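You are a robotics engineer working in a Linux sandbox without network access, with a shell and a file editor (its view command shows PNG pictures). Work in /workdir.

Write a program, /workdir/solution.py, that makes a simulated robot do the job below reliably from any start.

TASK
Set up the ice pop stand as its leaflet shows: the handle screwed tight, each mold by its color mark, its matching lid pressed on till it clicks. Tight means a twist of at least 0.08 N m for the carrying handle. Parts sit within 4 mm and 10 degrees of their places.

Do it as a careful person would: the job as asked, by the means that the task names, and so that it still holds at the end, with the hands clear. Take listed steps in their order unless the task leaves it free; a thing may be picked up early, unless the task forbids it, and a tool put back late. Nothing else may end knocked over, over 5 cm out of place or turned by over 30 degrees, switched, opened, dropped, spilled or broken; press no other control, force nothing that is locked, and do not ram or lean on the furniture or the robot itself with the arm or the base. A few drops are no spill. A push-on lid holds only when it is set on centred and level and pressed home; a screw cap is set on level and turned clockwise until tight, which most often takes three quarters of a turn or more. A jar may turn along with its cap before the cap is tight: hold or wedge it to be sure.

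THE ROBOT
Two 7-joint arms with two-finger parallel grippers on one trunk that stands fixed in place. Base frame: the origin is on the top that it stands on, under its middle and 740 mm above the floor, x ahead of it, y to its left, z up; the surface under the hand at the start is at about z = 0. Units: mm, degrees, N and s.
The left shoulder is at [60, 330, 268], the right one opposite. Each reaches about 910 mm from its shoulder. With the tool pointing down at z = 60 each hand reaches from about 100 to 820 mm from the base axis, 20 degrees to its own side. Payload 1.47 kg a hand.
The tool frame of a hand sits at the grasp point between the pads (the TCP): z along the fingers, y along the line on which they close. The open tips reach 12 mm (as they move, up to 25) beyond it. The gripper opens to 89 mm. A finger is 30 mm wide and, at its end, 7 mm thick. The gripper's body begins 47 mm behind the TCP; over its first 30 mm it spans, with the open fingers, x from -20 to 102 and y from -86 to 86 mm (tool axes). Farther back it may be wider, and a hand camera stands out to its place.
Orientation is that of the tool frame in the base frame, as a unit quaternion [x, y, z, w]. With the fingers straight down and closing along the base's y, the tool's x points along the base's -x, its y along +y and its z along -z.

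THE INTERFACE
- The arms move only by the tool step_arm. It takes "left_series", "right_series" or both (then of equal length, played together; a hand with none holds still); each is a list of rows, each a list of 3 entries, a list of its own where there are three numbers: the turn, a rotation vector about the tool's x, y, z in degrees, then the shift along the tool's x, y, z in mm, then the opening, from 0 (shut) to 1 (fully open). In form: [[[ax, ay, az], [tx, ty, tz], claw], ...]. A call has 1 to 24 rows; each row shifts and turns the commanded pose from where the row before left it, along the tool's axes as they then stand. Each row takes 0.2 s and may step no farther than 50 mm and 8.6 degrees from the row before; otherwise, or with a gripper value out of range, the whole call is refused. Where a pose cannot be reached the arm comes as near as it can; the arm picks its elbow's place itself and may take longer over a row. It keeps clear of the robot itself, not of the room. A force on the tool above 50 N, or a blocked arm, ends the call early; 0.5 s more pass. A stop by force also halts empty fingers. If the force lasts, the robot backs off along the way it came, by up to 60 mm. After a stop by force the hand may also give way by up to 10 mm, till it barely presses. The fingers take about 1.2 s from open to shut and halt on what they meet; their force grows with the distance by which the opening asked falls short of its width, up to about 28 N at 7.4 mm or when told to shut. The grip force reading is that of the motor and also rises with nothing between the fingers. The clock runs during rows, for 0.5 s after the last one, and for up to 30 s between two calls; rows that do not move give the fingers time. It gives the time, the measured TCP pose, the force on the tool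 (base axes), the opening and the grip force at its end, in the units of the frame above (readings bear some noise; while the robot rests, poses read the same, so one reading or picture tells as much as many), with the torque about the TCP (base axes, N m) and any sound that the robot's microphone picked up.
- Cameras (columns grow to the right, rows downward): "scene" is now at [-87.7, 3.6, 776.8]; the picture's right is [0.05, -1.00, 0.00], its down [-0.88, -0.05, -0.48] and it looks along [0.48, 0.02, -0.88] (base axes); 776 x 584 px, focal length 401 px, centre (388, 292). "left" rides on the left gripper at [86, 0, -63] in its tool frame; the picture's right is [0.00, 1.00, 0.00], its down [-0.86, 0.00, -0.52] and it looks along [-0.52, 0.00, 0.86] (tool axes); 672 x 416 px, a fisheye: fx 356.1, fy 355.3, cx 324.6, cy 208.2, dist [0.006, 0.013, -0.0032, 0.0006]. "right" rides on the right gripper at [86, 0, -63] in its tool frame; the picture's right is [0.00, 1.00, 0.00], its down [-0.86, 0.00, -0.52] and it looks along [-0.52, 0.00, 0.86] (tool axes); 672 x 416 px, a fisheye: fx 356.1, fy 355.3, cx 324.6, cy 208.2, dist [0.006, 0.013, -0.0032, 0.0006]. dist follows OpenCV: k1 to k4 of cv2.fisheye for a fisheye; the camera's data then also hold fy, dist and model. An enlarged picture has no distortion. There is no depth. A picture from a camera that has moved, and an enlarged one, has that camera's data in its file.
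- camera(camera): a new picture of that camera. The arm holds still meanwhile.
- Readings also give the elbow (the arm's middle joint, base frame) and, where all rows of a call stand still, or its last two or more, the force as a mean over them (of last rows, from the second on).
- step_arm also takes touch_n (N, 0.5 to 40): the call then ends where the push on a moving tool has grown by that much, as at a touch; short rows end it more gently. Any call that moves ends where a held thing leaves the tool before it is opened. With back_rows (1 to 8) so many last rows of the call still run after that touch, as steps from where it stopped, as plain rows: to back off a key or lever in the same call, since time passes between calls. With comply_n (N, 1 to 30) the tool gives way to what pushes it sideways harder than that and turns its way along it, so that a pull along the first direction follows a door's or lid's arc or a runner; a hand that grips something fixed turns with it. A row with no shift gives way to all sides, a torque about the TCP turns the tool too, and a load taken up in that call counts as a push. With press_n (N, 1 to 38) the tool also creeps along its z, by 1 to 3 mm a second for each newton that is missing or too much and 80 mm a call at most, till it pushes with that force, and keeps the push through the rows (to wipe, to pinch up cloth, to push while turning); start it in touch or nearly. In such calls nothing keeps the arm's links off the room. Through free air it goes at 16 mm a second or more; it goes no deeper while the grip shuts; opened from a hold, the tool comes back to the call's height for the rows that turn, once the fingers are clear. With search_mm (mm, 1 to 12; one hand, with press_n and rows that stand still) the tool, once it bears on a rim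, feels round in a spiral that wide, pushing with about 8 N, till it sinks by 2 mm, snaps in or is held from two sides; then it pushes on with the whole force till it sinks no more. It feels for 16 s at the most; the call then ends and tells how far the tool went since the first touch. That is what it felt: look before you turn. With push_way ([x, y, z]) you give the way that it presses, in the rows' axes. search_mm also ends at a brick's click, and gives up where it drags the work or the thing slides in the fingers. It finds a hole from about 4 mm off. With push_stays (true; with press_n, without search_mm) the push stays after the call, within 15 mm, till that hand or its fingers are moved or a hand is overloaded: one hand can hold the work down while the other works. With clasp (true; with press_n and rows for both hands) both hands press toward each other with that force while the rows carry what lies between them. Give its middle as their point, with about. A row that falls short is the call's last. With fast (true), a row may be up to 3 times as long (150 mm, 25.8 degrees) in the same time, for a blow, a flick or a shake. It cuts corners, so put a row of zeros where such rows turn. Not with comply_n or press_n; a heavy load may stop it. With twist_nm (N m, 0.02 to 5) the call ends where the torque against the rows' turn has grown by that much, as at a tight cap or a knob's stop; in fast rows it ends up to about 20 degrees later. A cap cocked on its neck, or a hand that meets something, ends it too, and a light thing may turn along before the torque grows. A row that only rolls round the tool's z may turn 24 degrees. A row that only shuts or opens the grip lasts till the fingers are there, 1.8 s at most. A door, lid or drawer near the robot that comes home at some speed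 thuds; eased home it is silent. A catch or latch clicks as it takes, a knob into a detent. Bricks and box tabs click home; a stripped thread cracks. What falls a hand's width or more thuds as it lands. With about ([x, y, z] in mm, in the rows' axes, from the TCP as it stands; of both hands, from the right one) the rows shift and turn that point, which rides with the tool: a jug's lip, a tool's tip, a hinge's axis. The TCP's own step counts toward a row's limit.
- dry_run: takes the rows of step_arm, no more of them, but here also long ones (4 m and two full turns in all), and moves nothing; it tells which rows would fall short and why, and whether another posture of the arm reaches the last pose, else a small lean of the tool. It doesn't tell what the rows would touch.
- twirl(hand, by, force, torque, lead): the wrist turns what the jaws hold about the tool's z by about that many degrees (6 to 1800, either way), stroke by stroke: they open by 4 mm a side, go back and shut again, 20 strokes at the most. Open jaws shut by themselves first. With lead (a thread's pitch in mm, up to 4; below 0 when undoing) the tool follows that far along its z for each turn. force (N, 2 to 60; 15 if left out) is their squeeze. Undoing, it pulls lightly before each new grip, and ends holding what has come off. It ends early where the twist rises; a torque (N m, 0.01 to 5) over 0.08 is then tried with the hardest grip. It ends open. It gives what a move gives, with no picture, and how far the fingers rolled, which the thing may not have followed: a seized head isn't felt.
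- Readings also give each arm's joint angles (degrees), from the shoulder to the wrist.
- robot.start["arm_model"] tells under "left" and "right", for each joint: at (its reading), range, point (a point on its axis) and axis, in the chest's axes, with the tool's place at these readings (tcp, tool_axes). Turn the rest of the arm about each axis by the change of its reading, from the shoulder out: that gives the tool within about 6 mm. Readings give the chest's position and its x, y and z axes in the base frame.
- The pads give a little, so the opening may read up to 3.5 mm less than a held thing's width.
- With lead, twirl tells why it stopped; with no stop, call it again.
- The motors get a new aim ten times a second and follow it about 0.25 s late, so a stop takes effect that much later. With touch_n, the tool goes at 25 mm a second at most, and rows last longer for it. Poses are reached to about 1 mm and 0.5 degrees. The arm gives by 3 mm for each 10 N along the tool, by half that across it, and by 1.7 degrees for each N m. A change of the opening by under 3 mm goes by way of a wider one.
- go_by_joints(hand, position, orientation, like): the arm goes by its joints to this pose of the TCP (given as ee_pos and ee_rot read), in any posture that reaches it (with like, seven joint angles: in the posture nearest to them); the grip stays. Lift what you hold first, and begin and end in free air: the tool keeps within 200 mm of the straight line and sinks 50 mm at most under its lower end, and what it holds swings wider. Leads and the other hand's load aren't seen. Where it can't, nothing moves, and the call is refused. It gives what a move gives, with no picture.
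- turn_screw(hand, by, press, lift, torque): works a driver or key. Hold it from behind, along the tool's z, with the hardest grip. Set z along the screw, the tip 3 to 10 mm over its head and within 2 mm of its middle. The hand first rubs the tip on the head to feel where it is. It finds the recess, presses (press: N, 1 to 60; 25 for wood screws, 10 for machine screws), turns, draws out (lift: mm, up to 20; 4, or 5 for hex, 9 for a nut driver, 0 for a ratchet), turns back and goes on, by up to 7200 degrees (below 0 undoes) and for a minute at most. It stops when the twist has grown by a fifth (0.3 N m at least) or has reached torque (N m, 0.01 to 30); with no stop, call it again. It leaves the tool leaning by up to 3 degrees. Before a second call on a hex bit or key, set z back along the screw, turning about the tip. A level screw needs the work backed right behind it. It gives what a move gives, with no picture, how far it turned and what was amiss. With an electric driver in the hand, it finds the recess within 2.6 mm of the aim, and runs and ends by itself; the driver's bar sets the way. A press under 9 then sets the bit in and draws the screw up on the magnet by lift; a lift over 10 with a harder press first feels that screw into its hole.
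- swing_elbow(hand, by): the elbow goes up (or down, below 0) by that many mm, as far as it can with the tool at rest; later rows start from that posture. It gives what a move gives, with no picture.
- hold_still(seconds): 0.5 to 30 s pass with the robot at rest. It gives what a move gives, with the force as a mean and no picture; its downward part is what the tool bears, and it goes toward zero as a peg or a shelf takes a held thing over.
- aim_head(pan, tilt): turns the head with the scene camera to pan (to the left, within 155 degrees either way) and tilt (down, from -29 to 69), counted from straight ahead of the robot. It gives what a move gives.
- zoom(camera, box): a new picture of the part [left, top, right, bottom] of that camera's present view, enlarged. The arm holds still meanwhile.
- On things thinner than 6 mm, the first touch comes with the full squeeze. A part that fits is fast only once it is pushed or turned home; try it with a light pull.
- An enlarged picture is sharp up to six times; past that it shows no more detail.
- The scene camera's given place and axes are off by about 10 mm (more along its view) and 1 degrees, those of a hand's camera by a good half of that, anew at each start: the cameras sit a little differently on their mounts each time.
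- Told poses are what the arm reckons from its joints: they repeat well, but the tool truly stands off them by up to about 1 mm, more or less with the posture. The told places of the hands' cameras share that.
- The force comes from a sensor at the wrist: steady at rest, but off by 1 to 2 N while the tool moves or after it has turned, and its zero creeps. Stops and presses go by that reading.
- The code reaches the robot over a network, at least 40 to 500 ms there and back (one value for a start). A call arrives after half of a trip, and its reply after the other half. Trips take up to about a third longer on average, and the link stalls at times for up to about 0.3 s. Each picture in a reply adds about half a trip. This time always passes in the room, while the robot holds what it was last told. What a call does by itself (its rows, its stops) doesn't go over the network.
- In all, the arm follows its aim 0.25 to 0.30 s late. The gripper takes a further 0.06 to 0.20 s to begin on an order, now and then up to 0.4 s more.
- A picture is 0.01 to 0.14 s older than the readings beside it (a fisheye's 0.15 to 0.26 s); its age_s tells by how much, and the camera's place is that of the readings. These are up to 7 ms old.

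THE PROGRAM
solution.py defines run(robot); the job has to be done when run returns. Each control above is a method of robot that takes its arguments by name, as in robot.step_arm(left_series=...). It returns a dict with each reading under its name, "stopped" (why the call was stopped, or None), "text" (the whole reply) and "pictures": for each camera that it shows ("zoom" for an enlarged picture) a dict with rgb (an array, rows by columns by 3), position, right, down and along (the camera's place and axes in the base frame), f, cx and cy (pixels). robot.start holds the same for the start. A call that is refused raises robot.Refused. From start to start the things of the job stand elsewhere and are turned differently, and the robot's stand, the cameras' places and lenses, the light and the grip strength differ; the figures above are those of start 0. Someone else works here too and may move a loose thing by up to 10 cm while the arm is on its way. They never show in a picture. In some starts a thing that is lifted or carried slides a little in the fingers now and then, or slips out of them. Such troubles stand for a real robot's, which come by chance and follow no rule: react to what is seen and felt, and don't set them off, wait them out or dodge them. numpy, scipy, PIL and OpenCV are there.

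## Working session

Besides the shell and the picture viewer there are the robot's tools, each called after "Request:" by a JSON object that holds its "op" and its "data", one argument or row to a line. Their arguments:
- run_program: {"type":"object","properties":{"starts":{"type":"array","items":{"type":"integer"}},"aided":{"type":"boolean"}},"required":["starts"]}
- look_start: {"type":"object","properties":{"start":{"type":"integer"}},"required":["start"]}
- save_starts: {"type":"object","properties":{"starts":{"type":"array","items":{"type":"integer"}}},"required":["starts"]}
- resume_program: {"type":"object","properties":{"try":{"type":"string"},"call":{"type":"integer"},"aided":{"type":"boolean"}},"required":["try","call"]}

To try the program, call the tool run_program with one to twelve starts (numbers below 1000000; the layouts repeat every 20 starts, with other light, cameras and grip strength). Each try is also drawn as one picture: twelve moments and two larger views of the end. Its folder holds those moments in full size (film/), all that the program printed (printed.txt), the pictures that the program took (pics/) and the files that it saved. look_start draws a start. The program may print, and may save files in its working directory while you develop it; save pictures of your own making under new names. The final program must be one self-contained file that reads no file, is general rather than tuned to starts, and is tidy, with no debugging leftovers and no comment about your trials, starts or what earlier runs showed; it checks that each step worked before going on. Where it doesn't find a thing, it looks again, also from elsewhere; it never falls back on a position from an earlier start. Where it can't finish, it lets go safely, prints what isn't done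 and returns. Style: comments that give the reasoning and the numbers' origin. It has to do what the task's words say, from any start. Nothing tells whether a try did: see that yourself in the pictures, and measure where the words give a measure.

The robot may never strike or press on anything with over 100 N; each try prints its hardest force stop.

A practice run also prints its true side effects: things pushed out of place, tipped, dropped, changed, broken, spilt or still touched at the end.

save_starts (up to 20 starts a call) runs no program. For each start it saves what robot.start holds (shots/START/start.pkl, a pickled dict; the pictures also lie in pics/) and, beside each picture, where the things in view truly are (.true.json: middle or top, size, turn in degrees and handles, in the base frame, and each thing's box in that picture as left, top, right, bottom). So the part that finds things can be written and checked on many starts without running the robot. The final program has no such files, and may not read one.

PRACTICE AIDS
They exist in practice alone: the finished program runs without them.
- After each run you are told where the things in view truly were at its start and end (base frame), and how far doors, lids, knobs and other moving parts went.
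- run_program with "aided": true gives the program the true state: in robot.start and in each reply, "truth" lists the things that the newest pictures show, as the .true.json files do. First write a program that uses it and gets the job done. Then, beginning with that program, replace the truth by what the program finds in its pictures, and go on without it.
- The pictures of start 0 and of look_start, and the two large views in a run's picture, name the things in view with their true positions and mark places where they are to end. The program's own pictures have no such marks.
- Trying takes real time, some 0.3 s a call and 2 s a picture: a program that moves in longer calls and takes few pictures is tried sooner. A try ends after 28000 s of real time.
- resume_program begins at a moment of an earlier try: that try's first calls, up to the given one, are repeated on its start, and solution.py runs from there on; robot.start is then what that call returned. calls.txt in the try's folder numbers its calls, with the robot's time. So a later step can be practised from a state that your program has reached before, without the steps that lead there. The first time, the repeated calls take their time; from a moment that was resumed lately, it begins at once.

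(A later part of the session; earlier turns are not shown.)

```bash
cd /workdir; cat src/80_job.py
```

```text
# ---------------------------------------------------------------------------
# The job
# ---------------------------------------------------------------------------

ATTEMPTS = 14           # at one part
SEARCHES = 2            # of the whole table, before a part is given up as lost
FAULTS = Trouble, ValueError, cv2.error     # a picture that can't be worked on is a trouble like any other
DRAG_FORCE = 5.0        # N: well over the 1 to 2 N by which the force reading is off
THREAD_PITCH = 1.25     # the stud is an M8
TWIST = 0.15            # N m: about twice what counts as tight


class Job(Planner):

    # -- Taking parts

    def fetch(self, part):
        """Take a part up; gives the arm that holds it. If it is boxed in, or each miss calls for
        something new, it is first lifted or dragged out."""
        plans = itertools.cycle(filter(None, self.plans(part)))
        misses = sum(np.linalg.norm(middle - part.middle()) < 30 for middle, _ in self.misses)
        plan = next(itertools.islice(plans, misses, None), None)
        if not plan:
            part.hint, part.pose = part.pose, None
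            raise Trouble(f"there is no room to take the {part.name}")
        arm, grasp, way = plan
        self.misses.append((part.middle(), way[-1]))    # till it is up, or somewhere else
        self.retire(self.other(arm))
        if not grasp:
            self.drag(part, arm, way)
        else:
            self.pick(part, arm, grasp, way)
            if grasp.style != "rough":
                return arm
            part.home = None
            self.put_back(arm)
        raise Trouble(f"the {part.name} had to be moved into the open first")

    def drag(self, part, arm, way):
        self.grip(arm, 0.0)
        self.travel(arm, *way)
        if 3 < self.feel(arm, shift(z=-10) @ way[1], force=3.0) < 20:
            self.play(arm, stepped(arm.pose, [level_with(way[2], arm.pose)], 4), press_n=DRAG_FORCE,
                      push_way=(arm.pose[:3, :3].T @ (0, 0, -1)).tolist())
        part.hint, part.pose = way[2] @ inverse(way[1]) @ part.pose, None
        self.move(arm, shift(z=80) @ arm.pose)

    def pick(self, part, arm, grasp, way):
        up = (way[0] - way[-1])[:3, 3] / distance(way[0], way[-1])
        self.grip(arm, grasp.opening)
        self.travel(arm, shift(*(85 * up)) @ way[-1], way[-1])
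        # Look from above and once more from just over it: someone may have moved it meanwhile.
        part.home = part.pose
        for heights in ((42,), (36, 0)):
            view = self.look(arm, corners_of(part, 20))
            seen = self.sight(part, [view], (3, 3, 0.7, 0.1, 0.1, 3), LIKELY if grasp.style == "rough" else FAIR)
            if not seen or distance(part.pose, part.home) > 6:
                part.hint, part.pose = part.pose if seen else None, None
                raise Trouble(f"the {part.name} is no longer where it was")
            goal = part.pose @ grasp.tool
            short = self.feel(arm, *[shift(*(height * up)) @ goal for height in heights])
            if short > 5:
                break
        if short > 5 or not self.take(arm, part, grasp) or not self.lift(arm, grasp):
            self.move(arm, shift(*(60 * up)) @ arm.pose)
            raise Trouble(f"the fingers did not get the {part.name} up")
        self.misses = []

    def take(self, arm, part, grasp):
        """Shut the fingers on a part, which centres it; if its width is wrong, open them again."""
        opening = arm.opening
        self.grip(arm, 0.0)
        # In a rough grasp the part may turn its narrow way.
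        narrowest = 1.5 if grasp.style == "rough" else max(grasp.width - 4.5, grasp.width / 2)
        if not narrowest < arm.width < grasp.width + 4.5:
            self.grip(arm, opening)
            return False
        hold = inverse(arm.pose) @ part.pose
        arm.load, arm.hold, arm.held_width = part, shift(y=-(hold @ grasp.tool)[1, 3]) @ hold, arm.width
        return True

    def lift(self, arm, grasp):
        """Lift what has been taken; from a tight place by feel, and if it won't come, let go."""
        if grasp.style != "rough":
            self.move(arm, shift(z=90) @ arm.pose)
            return True
        start = arm.pose
        for corners in self.ways_out(arm)[:4]:
            if self.feel(arm, *corners, force=10.0) < 4:
                return True
            self.feel(arm, start, force=10.0)
        arm.load = None
        self.grip(arm, grasp.opening)
        return False

    def hand_over(self, giver):
        part, taker = giver.load, self.other(giver)
        place, grasp = self.plan_handover(giver)
        self.travel(giver, place, place @ shift(z=-60))
        self.grip(taker, grasp.width + WIDE)
        self.travel(taker, part.pose @ grasp.tool @ shift(z=-60), part.pose @ grasp.tool)
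        self.sight_load(giver, [self.look(giver), self.look(taker)])
        goal = part.pose @ grasp.tool
        way = [goal @ shift(z=-back) for back in (50, 25, 0)]
        if gap(np.array(way)[:, None] @ hand_boxes(taker.width), giver.hand()) < 1.5 or not taker.can_go(way):
            raise Trouble(f"the {part.name} has slid in the {giver.side} hand")
        short = self.feel(taker, *way)
        try:
            self.check_load(giver)
            if short > 5 or not self.take(taker, part, grasp):
                raise Trouble(f"the fingers did not get round the {part.name}")
        except Trouble:
            self.move(taker, taker.pose @ shift(z=-60))
            raise
        giver.load = None
        self.grip(giver, giver.width + AIR)
        self.move(giver, giver.pose @ shift(z=-60))
        self.retire(giver)
        self.check_load(taker)
        return taker

    def settle(self, arm, goal, sideways):
        """Lower a held part the last bit by feel; if it lands on an edge, try all round that, most of
        all sideways. Tells whether it came down to within 3 mm, or clicked."""
        clicks = self.clicks
        for off, across in ((0, 0), (-2.5, 0), (2.5, 0), (0, -1.5), (0, 1.5), (-5, 0), (5, 0)):
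            aim = shift(*(off * sideways + across * np.cross((0, 0, 1), sideways))) @ goal
            self.feel(arm, shift(z=3) @ arm.pose, shift(z=10) @ aim, shift(z=-5) @ aim, force=5.0, stride=2.0)
            if (arm.pose - goal)[2, 3] < 3 or self.clicks > clicks:
                return True
        return False

    def put_back(self, arm):
        """Set a held part down by feel. It may tip over then, so it has to be found anew."""
        part = arm.load
        try:
            way = self.plan_rest(arm)
            self.retire(self.other(arm))
            self.travel(arm, *way)
        except Trouble:
            if not arm.load:
                raise
            way = [level_with(arm.pose, shift(z=20))]   # with no way to a better place, straight down
        if self.feel(arm, shift(z=10) @ way[-1]) < 4:
            self.settle(arm, way[-1], way[-1][:3, 0] * (1, 1, 0))
        arm.load, part.hint, part.pose = None, part.pose, None
        self.grip(arm, arm.width + AIR)
        self.move(arm, shift(z=90) @ arm.pose)

    def bring(self, arm, way):
        """Carry a part to its way in. Any large turn is made first, beside the stand and the rack."""
        x, y, z = arm.pose[:3, 3]
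        if abs(y - self.rack[1, 3]) < 130:
            y = self.rack[1, 3] + 200 * arm.sign
        stops = [pose.copy() for pose in (arm.pose, way[0])]
        for stop in stops:
            stop[:3, 3] = np.clip(x, 260, max(300, self.rack[0, 3] - 100)), y, max(z, way[0][2, 3] - 30)
        for stop, onward in zip(stops, ((), way)) if misturn(*stops) > 25 else ():
            try:
                poses = self.route(arm, stop, onward)
            except Trouble:
                break
            if distance(arm.pose, stop) > 10 or misturn(arm.pose, stop) > 10:
                if arm.at_ease(arm.follow(poses, arm.joints, spare=0.0)[-1]):
                    self.play(arm, poses)
        self.travel(arm, *way)

    # -- Fitting them

    def line_up(self, arm, yaw):
        """Look at the seat and the held part in one picture; gives the way in as it then is."""
        part = arm.load
        # A mold's own hand sees it nearly end on, where its gloss mirrors what is behind it.
        views = self.side_view(self.other(arm), part) if part.kind == "mold" else []
        view = self.look(arm)
        if not self.sight(self.stand, [view], FLAT):
            raise Trouble("the stand is not where it was")
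        self.sight_load(arm, views + [view])
        if part.kind == "lid" and not self.sight(self.base_of(part), [view], (1.5, 1.5, 0.1, 0.3, 0.3, 2), LIKELY):
            raise Trouble(f"the {part.colour} mold is not seen in its slot")
        way = self.way_in(part, arm.hold, yaw)
        if self.room_on(way, part, arm.hold) < 0.5 or not arm.can_go(way[1:]):
            raise Trouble(f"the {part.name} has slid in the {arm.side} hand")
        return way

    def back_out(self, arm, part, up):
        """Straight up out of the seat, then outward past the handle's knob."""
        self.move(arm, shift(z=30) @ arm.pose, shift(*(6 * self.outward(part) + (0, 0, up))) @ arm.pose)

    def let_go(self, arm):
        """Leave a part in its seat, and look whether it sits there."""
        part, arm.load = arm.load, None
        self.grip(arm, arm.width + LOOSE)
        self.back_out(arm, part, 70)
        part.fitted = self.in_place(part, [self.look(arm)])
        if not part.fitted:
            raise Trouble(f"the {part.name} is not seen in its place")

    def seat_mold(self, arm, yaw):
        mold, way = arm.load, self.line_up(arm, yaw)
        self.ease(arm, *way[:-1])
        entered = self.settle(arm, shift(z=SLOT_DEPTH - 11) @ way[-1], self.outward(mold))
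        # Only from deep in its slot does a mold drop home rather than topple.
        if not entered or self.feel(arm, level_with(arm.pose, way[-1]), force=8.0) > 6:
            raise Trouble(f"the {mold.name} stuck on its way into the slot")
        self.let_go(arm)

    def press_lid(self, arm, yaw):
        lid, clicks = arm.load, self.clicks
        # One look, from up high: lower down, the stick's tip is lost against a mold of its colour.
        way = self.line_up(arm, yaw)
        self.ease(arm, *way[:-1])
        if self.settle(arm, way[-1], self.outward(lid)):
            # A lid that is set on right clicks under a light touch; at 30 N its tab slides in the fingers.
            for force in (10, 16, 22):
                if self.clicks == clicks:
                    self.feel(arm, shift(z=-8) @ arm.pose, force=force, stride=2.0)
        if self.clicks == clicks:
            raise Trouble(f"the {lid.name} did not click")
        self.let_go(arm)

    def hold_stand(self, helper, way):
        """Press on one end of the stand with shut fingers, clear of the other hand's way in."""
        place = self.plan_hold(helper, way)
        self.grip(helper, 0.0)
        self.travel(helper, shift(z=70) @ self.stand.pose @ place, self.stand.pose @ place)
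        if not self.sight(self.stand, [self.look(helper)], FLAT):
            raise Trouble("the stand is not where it was")
        self.ease(helper, shift(z=10) @ self.stand.pose @ place)
        if not 2 < self.feel(helper, shift(z=-8) @ self.stand.pose @ place, force=3.0, stride=2.0) < 13:
            raise Trouble("the fingers did not meet the stand")
        self.call("step_arm", **{f"{helper.side}_series": [[[0, 0, 0], [0, 0, 0], 0.0]] * 4}, press_n=10,
                  push_stays=True, push_way=(helper.pose[:3, :3].T @ (0, 0, -1)).tolist())

    def stud_views(self):
        """The stud and what is just over it, enlarged, from both hands."""
        near = carry(self.stand.pose, grid(1, 1, 1, 1) * (22, 22, 30) + (0, 0, 25))
        views = [self.look(arm, near) for arm in self.arms]
        for view in views:
            self.pin_to_stand(view)
        return views

    def set_on_stud(self, arm, yaw):
        """Lower the socket over the stud; tells whether it went on.

        It has under 1 mm of play, which is about how well a move lands, so this may take a few
        goes. Once on, it sinks 7 mm to where the thread begins.
        """
        handle = arm.load
        self.ease(arm, self.line_up(arm, yaw)[1])
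        for go in range(8):
            self.sight_load(arm, self.stud_views())
            way = self.way_in(handle, arm.hold, yaw)
            if distance(arm.pose, way[1]) < 0.6 + 0.3 * go or go == 7:
                self.feel(arm, level_with(arm.pose, way[2]), force=3.0, stride=2.0)
                if (handle.pose - self.stand.pose)[2, 3] < STUD_HEIGHT - 4:
                    return True
            if go < 7:
                self.move(arm, way[1])
        return False

    def screw_handle(self, arm, yaw):
        handle = arm.load
        on = self.set_on_stud(arm, yaw)
        # The wrist turns about the tool's axis. If the handle has slid off that, and the stud
        # holds it up, take it anew.
        square = shift(z=END_HOLD["handle"] + 4) @ self.stand.pose @ pointing_down(heading(arm.pose) - heading(self.stand.pose))
        square = square @ shift(z=-PAD_MIDDLE)
        slid = np.linalg.norm((square - arm.pose)[:2, 3]) > 2 or misturn(square, arm.pose) > 2
        if slid and not on:
            raise Trouble("the handle did not go onto the stud")
        arm.load, handle.pose = None, self.seat(handle)
        if slid:
            self.grip(arm, END_WIDTH["handle"] + AIR)
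            self.move(arm, square)
        for _ in range(4):      # it takes three turns
            stop = self.call("twirl", hand=arm.side, by=720, torque=TWIST, lead=THREAD_PITCH)["stopped"] or ""
            if "torque" in stop:
                break
        arm.opening = arm.width
        seen = self.sight(handle, self.stud_views(), (0.5, 0.5, 2, 0.5, 0.5, 0.1))
        if "torque" in stop and seen and distance(handle.pose, self.stand.pose) < 2.5:
            handle.pose, handle.fitted = self.seat(handle), True
            self.back_out(arm, handle, 70)
            return
        if stop:    # it has stuck above its seat
            self.call("twirl", hand=arm.side, by=-1440, lead=-THREAD_PITCH)
            self.grip(arm, END_WIDTH["handle"] + AIR)
        raise Trouble("the handle did not screw home")

    # -- The whole

    def fit(self, part):
        """One attempt at a part, from wherever it is now."""
        arm = next((arm for arm in self.arms if arm.load is part), None)
        if not arm:
            if part.pose is None:
                self.hunt(part)
            arm = self.fetch(part)
        for handovers in range(3):
            fitting = self.plan_fit(arm, part, arm.hold)
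            if fitting or handovers == 2:
                break
            arm = self.hand_over(arm)
        if not fitting:
            raise Trouble(f"there is no room to fit the {part.name}")
        yaw, helper = fitting[1], self.other(arm)
        try:
            if part is self.handle:
                self.hold_stand(helper, self.way_in(part, arm.hold, yaw))
            self.bring(arm, self.way_in(part, arm.hold, yaw))
            {"handle": self.screw_handle, "mold": self.seat_mold, "lid": self.press_lid}[part.kind](arm, yaw)
        except Trouble:
            if arm.pose[2, 3] < 230:
                self.back_out(arm, part, 90)
            raise
        finally:
            if helper.pose[2, 3] < 100:
                self.move(helper, shift(z=70) @ helper.pose)

    def persist(self, part):
        """Attempts at a part, with a look round after each trouble."""
        failures = 0    # with the present grip; after three it is given up for a new one
        for attempt in range(ATTEMPTS):
            try:
                if failures >= 3:
                    self.empty_hands()
                    failures = 0
                if attempt:
                    self.look_round()
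                self.fit(part)
                return
            except FAULTS as fault:
                print(f"Trouble: {fault}.")
                failures = failures + 1 if any(arm.load for arm in self.arms) else 0
                if part.searches == SEARCHES:
                    break
        self.empty_hands()

    def empty_hands(self):
        for arm in self.arms:
            if arm.load:
                self.put_back(arm)

    def assemble(self):
        """The handle, the molds and the lids, in the leaflet's order."""
        for part in self.parts[1:]:
            if not part.fitted and (part.kind != "lid" or self.base_of(part).fitted):
                self.persist(part)

    def inspect(self):
        """A last look at the whole. A lid in its place shows that its mold is in its own."""
        self.look_round()
        scene = self.look(None, corners_of(self.handle, 100, self.stand.pose))
        for part in self.parts[1:]:
            if part.fitted and not (part.kind == "mold" and self.lids[part.colour].fitted):
                part.fitted = self.in_place(part, [scene])

    def stand_down(self):
        self.empty_hands()
        for arm in self.arms:
            self.retire(arm)


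def tried(step, times):
    """Do a step till it ends without a fault, so many times at most; tells whether it did."""
    for _ in range(times):
        try:
            step()
            return True
        except FAULTS as fault:
            print(f"Trouble: {fault}.")
    return False


def run(robot):
    job = Job(robot)
    if tried(job.survey, 4) and tried(job.assemble, 1):
        tried(job.inspect, 2)
    tried(job.stand_down, 3)
    left = [part.name for part in job.parts[1:] if not part.fitted]
    print("Not done: " + ", ".join(left) if left else "All parts are fitted.")
```

```bash
cd /workdir; cat src/70_plan.py
```

```text
# ---------------------------------------------------------------------------
# Choosing grasps
# ---------------------------------------------------------------------------

# Heights along a part: where the pads' middle goes when it is taken by its top end, to be fitted,
# or from the side, which leaves that end free for the other hand.
END_HOLD = {"mold": -6.0, "lid": 29.0, "handle": 137.0}
END_WIDTH = {"mold": 46.0, "lid": 22.0, "handle": 32.0}
SIDE_HOLD = {"mold": -55.0, "lid": -30.0, "handle": 70.0}
SIDE_WIDTH = {"mold": (42.0, 22.0), "lid": (11.0, 3.0), "handle": (12.0, 12.0)}     # along y, along x
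# The way into the seat as (outward from the handle, up). It begins above the fitted parts, and a
# lid's plate, which would graze the knob, keeps outward till it is below it.
WAY_IN = {"mold": ((4, 100), (4, 60), (0, SLOT_DEPTH + 10), (0, 3)),
          "lid": ((5, 117), (5, STICK_LENGTH + 8), (3, STICK_LENGTH - 4), (0, 30), (0, 0)),
          "handle": ((0, 70), (0, STUD_HEIGHT + 8), (0, 0))}
AIR = 14.0      # the fingers come this much wider than a part,
WIDE = 18.0     # or this much, to a part in the other hand,
LOOSE = 7.0     # and let go this much wider: fitted molds are only 20 mm apart
BEST_FIT = 9.0  # the merit of a fitting with 6 mm of room all round and a good view


class Grasp:
    """The tool's pose in a part's frame, the width between the pads, and how little it is liked.
    Its style is "end", "side" or "rough"."""

    def __init__(self, tool, width, cost, style):
        self.tool, self.hold = tool, inverse(tool)
        self.width, self.cost, self.style = width, cost, style
        self.opening = width + (LOOSE if style == "rough" else AIR)


def end_grasps(kind):
    """From the top end. A hand that leans toward its camera keeps its body off the handle, 32 mm
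    from the slots, and sees the part better; other leans are for where the arm can't do that."""
    choices = {"handle": itertools.product(range(0, 360, 45), (0,), (0,)),
               "mold": itertools.product((0, 180), (15, 20, 8, 3, -15, -22), (0, 5)),
               "lid": itertools.product((0, 180), (12, 20, 5, 0, -15, -22), (0,))}[kind]
    return [Grasp(shift(z=END_HOLD[kind] + higher) @ pointing_down(yaw, lean) @ shift(z=-PAD_MIDDLE),
                  END_WIDTH[kind], min(0.25 * abs(lean - 14), 4) + 0.2 * higher, "end")
            for yaw, lean, higher in choices]


def side_grasps(part, floor=-np.inf):
    """From the side; leaning or rolled, they can get by a neighbour."""
    grasps = []
    for side, yaw, lean, roll in itertools.product(range(0, 360, 90), (0, 180), (0, 15, -15, 30, -30, 50, -50),
                                                   (0, 8, -8, 14, -14)):
        width = SIDE_WIDTH[part.kind][side // 90 % 2]
        tool = (shift(z=SIDE_HOLD[part.kind]) @ turn(z=side) @ turn(y=90) @ turn(x=roll) @ pointing_down(yaw, lean)
                @ shift(z=8 - fingertip(width)))
        # The tips reach 8 mm past the axis, or as far as the floor lets them.
        tips = min(lowest(part.pose @ tool @ hand_boxes(opening)[:2]) for opening in (width, width + AIR))
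        back = max(0.0, floor + 2.5 - tips) / max(0.5, -(part.pose @ tool)[2, 2])
        if back < 10:
            # With the camera on the side of the top end, it sees the other hand come.
            cost = 0.1 * abs(lean) + 0.25 * abs(roll) + (yaw == 180) + (width < SIDE_WIDTH[part.kind][0])
            grasps.append(Grasp(tool @ shift(z=-back), width, cost, "side"))
    return grasps


def skin(part):
    """Points all over a part's sides, in its own frame, 3 mm apart along it."""
    rings = [points.reshape(-1, RING, 3) for points in part.shape]
    return np.concatenate([np.linspace(a, b, 2 + int(abs(a[0, 2] - b[0, 2]) / 3)).reshape(-1, 3)
                           for levels in rings for a, b in zip(levels, levels[1:])])


def rough_grasps(part, firm):
    """Anywhere along a part and from any side: only good for getting it out of a tight place.
    A firm one has the part's widest place well inside the pads; others may squeeze it out."""
    grasps, body = [], skin(part)
    for along, side, yaw, lean, roll in itertools.product(
            np.linspace(body[:, 2].min(), body[:, 2].max(), 9), range(0, 360, 90), (0, 180),
            range(-90, 90, 15), (0, 12, -12) if firm else (0, 12, -12, 24, -24)):
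        tool = shift(z=along) @ turn(z=side) @ turn(y=90) @ turn(x=roll) @ pointing_down(yaw, lean)
        slant = angle_between((part.pose @ tool)[:3, 2], (0, 0, -1))
        x, y, z = carry(inverse(tool), body).T
        for bite in (26, 18, 13 if firm else 10) if slant < 65 else ():
            tips = z[np.abs(x) < 16].min() + bite
            inner, outer = y[(np.abs(x) < 10) & (z < tips - 8)], y[(np.abs(x) < 17) & (z < tips + 5 * firm)]
            if len(inner) and np.ptp(inner) > np.ptp(outer) - (2 if firm else 20):
                cost = abs(roll) / 6 + slant / 25 + abs(along - MIDDLES[part.kind]) / 20 + 60 / bite
                middle = shift(0, (outer.min() + outer.max()) / 2, tips - fingertip(np.ptp(outer)))
                grasps.append(Grasp(tool @ middle, np.ptp(outer), cost, "rough"))
    return grasps


def room_between(given, width, grasp):
    """The room between a hand that holds a part and then leaves, and one that comes to a grasp."""
    going = [given @ shift(z=-back) @ hand_boxes(width + air) for back, air in ((0, 0), (0, AIR), (30, AIR))]
    return gap(going, [grasp.tool @ shift(z=-back) @ hand_boxes(grasp.width + air)
                       for back, air in ((50, WIDE), (25, WIDE), (0, WIDE), (0, 0))])


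def steepest(tool):
    """The most upright direction along the pads' faces, which is the way to come to a part."""
    way = (0, 0, 1) - tool[2, 1] * tool[:3, 1]
    return way / np.linalg.norm(way)


class Planner(Survey):
    """Picks, among many grasps and poses, those with room round them that the arms can reach."""

    def __init__(self, robot):
        super().__init__(robot)
        self.misses = []    # of each pick or drag that went wrong: where the part's middle was, and the tool's goal

    def outward(self, part):
        return self.stand.pose[:3, 0] * self.seats.get(part.colour, (0,))[0]

    def way_in(self, part, hold, yaw):
        """The tool's poses on the way into the seat."""
        last = self.seat(part) @ turn(z=yaw) @ inverse(hold)
        return [shift(*(out * self.outward(part) + (0, 0, up))) @ last for out, up in WAY_IN[part.kind]]

    def room_on(self, way, part, hold):
        """The least gap round a hand and its part on the way into the seat, and as it lets go."""
        return self.hand_room([way[0]] + stepped(way[0], way[1:], 10), END_WIDTH[part.kind] + LOOSE,
                              [part, self.base_of(part), self.stand], hold @ part.solid, STAND_TOP)

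    def plan_fit(self, arm, part, hold):
        """The best turn of a held part in its seat: (merit, yaw), or None if it is not held for that."""
        pads = carry(inverse(hold), (0, 0, PAD_MIDDLE)) - (0, 0, END_HOLD[part.kind])
        if angle_between(hold[:3, 2], (0, 0, -1)) > 40 or np.abs(pads).max() > 15:
            return None
        options = []
        for yaw in (range(0, 360, 45) if part.kind == "handle" else (0, 180)):
            way = self.way_in(part, hold, yaw)
            room = self.room_on(way, part, hold)
            # From the outer side the camera sees the seat past the handle and the other row.
            facing = way[-1][:3, 0] @ (self.stand.pose[:3, 0] if part.kind == "handle" else self.outward(part))
            options.append((min(room, 6) + 3 * (abs(facing) if part.kind == "handle" else facing), room, yaw, way))
        for merit, room, yaw, way in sorted(options, key=lambda option: -option[0]):
            if room > 1.5 and self.reach(arm, way):
                return merit, yaw
        return None

    def fittings(self, arm, part):
        """The grasps by the top end with which an arm can fit a part: (merit, grasp), the best first."""
        found = [(self.plan_fit(arm, part, grasp.hold), grasp) for grasp in end_grasps(part.kind)]
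        return sorted(((fit[0], grasp) for fit, grasp in found if fit), key=lambda option: -option[0])

    def missed(self, tool):
        """How often it has gone wrong with the tool about there."""
        return sum(distance(tool, goal) < 15 and angle_between(tool[:3, 2], goal[:3, 2]) < 14 for _, goal in self.misses)

    def pick_options(self, part, grasps, floor, least=1.0):
        """Grasps with room to come to them, for each hand: (merit, arm, grasp, way down), the best first."""
        options = []
        for grasp in grasps:
            tool = part.pose @ grasp.tool
            if self.hand_room([tool], grasp.opening, [part], floor=floor) < least:
                continue
            for up in (steepest(tool), -tool[:3, 2])[:1 + (grasp.style == "rough")]:
                poses = [shift(*(up * height)) @ tool for height in range(90, -1, -15)]
                room = min(self.hand_room(poses, opening, [part], floor=floor)
                           for opening in (grasp.opening, grasp.width))
                if room > least:
                    merit = min(room, 9) - grasp.cost + 20 * (grasp.style == "end") - 6 * self.missed(tool)
                    options += [(merit + 0.02 * arm.sign * tool[1, 3], arm, grasp, poses) for arm in self.arms]
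                    break
        return sorted(options, key=lambda option: -option[0])

    def plan_pick(self, part):
        """The hand, grasp and way down to take a part with: by its top end if that leads to the seat,
        else by its side, so that the other hand can take that end. None if it is boxed in."""
        fittings = {arm: self.fittings(arm, part) for arm in self.arms}
        if not any(fittings.values()):
            raise Trouble(f"there is no room to fit the {part.name}")
        floor = carry(part.pose, np.concatenate(part.shape))[:, 2].min()
        lifted = np.array([shift(z=up) @ part.pose for up in range(15, 90, 15)])[:, None] @ part.solid
        grasps = end_grasps(part.kind) + (side_grasps(part, floor) if gap(lifted, self.things([part])) > -3 else [])
        grasps = [grasp for grasp in grasps if angle_between((part.pose @ grasp.tool)[:3, 2], (0, 0, -1)) < 50]
        best, plan = -np.inf, None
        for merit, arm, grasp, poses in self.pick_options(part, grasps, floor):
            if best >= merit + BEST_FIT:
                break
            if grasp.style == "end":
                onward = (more for more, end in fittings[arm] if np.allclose(end.tool, grasp.tool))
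            else:
                onward = (more for more, end in fittings[self.other(arm)] if room_between(grasp.tool, grasp.width, end) > 7)
            merit += next(onward, -np.inf)
            if merit > best and self.reach(arm, poses) and self.rehearse(arm, poses):
                best, plan = merit, (arm, grasp, poses)
        return plan

    def plan_rough_pick(self, part, firm):
        """The same, with any grasp that lifts the part out. If it need not be firm, the hand may
        also graze the boxes round the other things, which are on the large side."""
        floor = min(lowest(part.pose @ part.solid), BOARD_TOP) + 1
        for _, arm, grasp, poses in self.pick_options(part, rough_grasps(part, firm), floor, 1.0 if firm else -0.9):
            if gap(np.array(poses)[:, None] @ hand_boxes(grasp.opening)[2:], part.pose @ part.solid) > 0:
                if self.reach(arm, poses) and self.rehearse(arm, poses):
                    return arm, grasp, poses
        return None

    def openness(self, part, solid):
        """How good a place is for a part's boxes: free all round, on the boards short of their rails,
        and with room for a hand between it and the robot."""
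        spot, rack = solid[0, :2, 3], self.rack[:2, 3]
        astray = np.linalg.norm(spot - np.clip(spot, rack + (-170, -270), rack + (-70, 270)))
        cramped = max(0.0, 240 - cdist([spot], POSTS).min())
        return gap(solid, self.things([part]) + self.backdrop, enough=30.0) - (astray + cramped) / 5

    def plan_drag(self, part):
        """The hand and its way to slide a lying part into the open, with shut fingers pressed on its back."""
        points, solid, things = carry(part.pose, skin(part)), part.pose @ part.solid, self.things([part])
        if np.ptp(points[:, 2]) > 70:
            return None     # it would only be knocked over
        options = []
        for yaw, length in itertools.product(range(0, 360, 20), (40, 75, 110)):
            slide = shift(*(length * turn(z=yaw)[:3, 0]))
            if gap(np.array(stepped(np.eye(4), [slide], 8))[:, None] @ solid, things) > min(gap(solid, things), 0) - 2:
                # It follows best when it is held by its middle, or else by the end that goes ahead.
                for along in (0, 22 * np.sign(part.pose[:3, 2] @ slide[:3, 3])):
                    x, y, _ = part.middle() + along * part.pose[:3, 2]
                    spot = x, y, points[np.linalg.norm(points[:, :2] - (x, y), axis=1) < 14, 2].max()
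                    repeats = sum(np.linalg.norm((goal[:3, 3] - carry(slide, spot))[:2]) < 30 for _, goal in self.misses)
                    merit = self.openness(part, slide @ solid) - length / 15 - abs(along) / 4 - 20 * repeats
                    options.append((merit, spot, slide))
        for _, spot, slide in sorted(options, key=lambda option: -option[0])[:24]:
            for arm, lean, yaw in itertools.product(sorted(self.arms, key=lambda arm: -arm.sign * spot[1]),
                                                    (0, 20, -20, 40, -40), range(0, 360, 30)):
                tool = shift(*spot) @ pointing_down(yaw, lean) @ shift(-16 * np.sign(lean), 0, -fingertip(0))
                way = [shift(z=80) @ tool, tool, slide @ tool, shift(z=80) @ slide @ tool]
                if (self.hand_room(stepped(way[0], way, 12), 0, [part], floor=0) > 3
                        and self.reach(arm, way) and self.rehearse(arm, way)):
                    return arm, None, way
        return None

    def plans(self, part):
        """Ways to get at a part, each (arm, grasp, way) or None, from the usual one to the last resort."""
        yield from [self.plan_pick(part)] * 2
        yield self.plan_rough_pick(part, firm=True)
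        yield self.plan_drag(part)
        yield self.plan_rough_pick(part, firm=False)

    def ways_out(self, arm):
        """Ways to lift a held part from among other things, those first that graze least."""
        part, options = arm.load, []
        axes = [*np.eye(3)[:2], part.pose[:3, 2], arm.pose[:3, 2]]
        for aside in [np.zeros(3)] + [axis * length for axis in axes for length in (15, -15, 40, -40)]:
            corners = [shift(*aside) @ shift(z=up) @ arm.pose for up in (2, 110)]
            poses = stepped(arm.pose, corners, 10)
            if aside[2] > -2 and self.hand_room(poses, arm.width, [part], floor=0) > -1 and arm.can_go(corners):
                grazing = sum(-gap(pose @ arm.hold @ part.solid, self.things([part]), enough=1.0) for pose in poses)
                options.append((grazing + len(poses) + np.linalg.norm(aside) / 10, corners))
        return [corners for _, corners in sorted(options, key=lambda option: option[0])]

    def plan_rest(self, arm):
        """The way down to where a held part can be left: where it came from, or else on free ground,
        in one of its ways to rest or just as it is held."""
        part, poses = arm.load, []
        spots = sorted(grid(25, 125, 350) + (300, 0, BOARD_TOP), key=lambda spot: abs(spot[1] - 200 * arm.sign) / 20
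                       - self.openness(part, np.array([shift(*spot) @ box((-50, 50), (-50, 50), (0, 80))])))
        for spot in spots[:4]:
            poses += [resting(part, spot, way, yaw) for way in RESTING[part.kind] for yaw in range(0, 360, 45)]
        for spot, lean, yaw in itertools.product(spots[:2], (0, 30, -30), range(0, 360, 90)):
            held = pointing_down(yaw, lean) @ arm.hold
            poses.append(shift(*spot) @ shift(z=-lowest(held @ part.solid)) @ held)
        for pose in ([] if part.home is None else [part.home]) + poses:
            for spin in range(0, 360, 180 if part.colour else 30):
                way = [shift(z=up) @ pose @ turn(z=spin) @ inverse(arm.hold) for up in (90, 45, 0)]
                if (angle_between(way[0][:3, 2], (0, 0, -1)) < 55
                        and self.hand_room(way, arm.width + LOOSE, [part], floor=BOARD_TOP - 3) > 0
                        and self.reach(arm, way)):
                    return way
        raise Trouble(f"there is no room to set the {part.name} down")

    def plan_hold(self, helper, way):
        """The tool's pose on the stand to hold it down, leaning away from the hand that turns the handle."""
        working = self.reach(self.other(helper), way)[-1]
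        swept = np.array([way[-1] @ turn(z=roll) for roll in range(0, 360, 15)])[:, None] @ hand_boxes(48)
        options = []
        for end, yaw, lean in itertools.product((1, -1), range(-50, 51, 10), (50, 45, 55)):
            # The camera is on the upper, inner side; the tips' outer corner touches.
            place = shift(0, 80 * end) @ turn(z=90 * end + yaw) @ pointing_down(0, -lean) @ shift(16, 0, -fingertip(0))
            poses = [shift(z=up) @ self.stand.pose @ place for up in (70, 40, 0)]
            room = min(self.hand_room(poses, 0, [self.stand, self.handle], floor=0), gap(poses[-1] @ hand_boxes(0), swept))
            if room > 3:
                options.append((min(room, 12) - 0.1 * abs(yaw) + 0.05 * helper.sign * poses[0][1, 3], place, poses))
        for _, place, poses in sorted(options, key=lambda option: -option[0]):
            track = self.reach(helper, poses)
            if track and self.arm_room(helper, poses[-1:], track[-1:], way[-1], working) > 3:
                return place
        raise Trouble("there is no room to hold the stand")

    def plan_handover(self, giver):
        """Where a part changes hands: the giver's pose, and the taker's grasp.

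        That is by the top end. If the giver has that end but the part has slid, it is taken by
        the side, to be given back.
        """
        part, taker = giver.load, self.other(giver)
        given, options = inverse(giver.hold), []
        by_the_side = [(-BEST_FIT, grasp) for grasp in side_grasps(part) if grasp.cost < 2]
        for merit, grasp in self.fittings(taker, part) + by_the_side:
            room = room_between(given, giver.width, grasp)
            if room > 3:
                options.append((merit + min(room, 10) / 2 - grasp.cost, grasp))
        # Low and well out to one side, where a part that falls lands on open ground; but farther
        # than 250 mm across, the other arm is too stretched to work.
        sides = [np.clip(self.rack[1, 3] + side * giver.sign, -250, 250) for side in (240, 200, 130)]
        places = sorted(itertools.product((330, 290), set(sides), (150, 200, 250, 300), (0, 25, -25), (0, 15, -15)),
                        key=lambda p: -p[0] / 100 - giver.sign * p[1] / 50 + p[2] / 50 + abs(p[3]) / 10 + abs(p[4]) / 12)
        for _, grasp in sorted(options, key=lambda option: -option[0]):
            # The hands come from above like the arms of a V, each from its own side.
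            up, across = -given[:3, 2] - grasp.tool[:3, 2], (grasp.tool[:3, 2] - given[:3, 2]) * giver.sign
            frame = shift(*part.middle(np.eye(4)))
            frame[:3, :3] = np.transpose([v / np.linalg.norm(v) for v in (np.cross(across, up), across, up)])
            for *spot, yaw, tip in places:
                pose = shift(*spot) @ turn(z=yaw) @ turn(x=tip) @ inverse(frame)
                gives = [pose @ given @ shift(z=-back) for back in (0, 60)]
                takes = [pose @ grasp.tool @ shift(z=-back) for back in (60, 0)]
                if self.hand_room(gives + takes, 60, [part]) < 20:
                    continue
                giving, taking = self.reach(giver, gives), self.reach(taker, takes)
                if (giving and taking and all(map(taker.at_ease, taking))
                        and self.arm_room(taker, takes[:1], taking[:1], gives[0], giving[0]) > 10):
                    return gives[0], grasp
        raise Trouble(f"there is no room to pass the {part.name} over")
```

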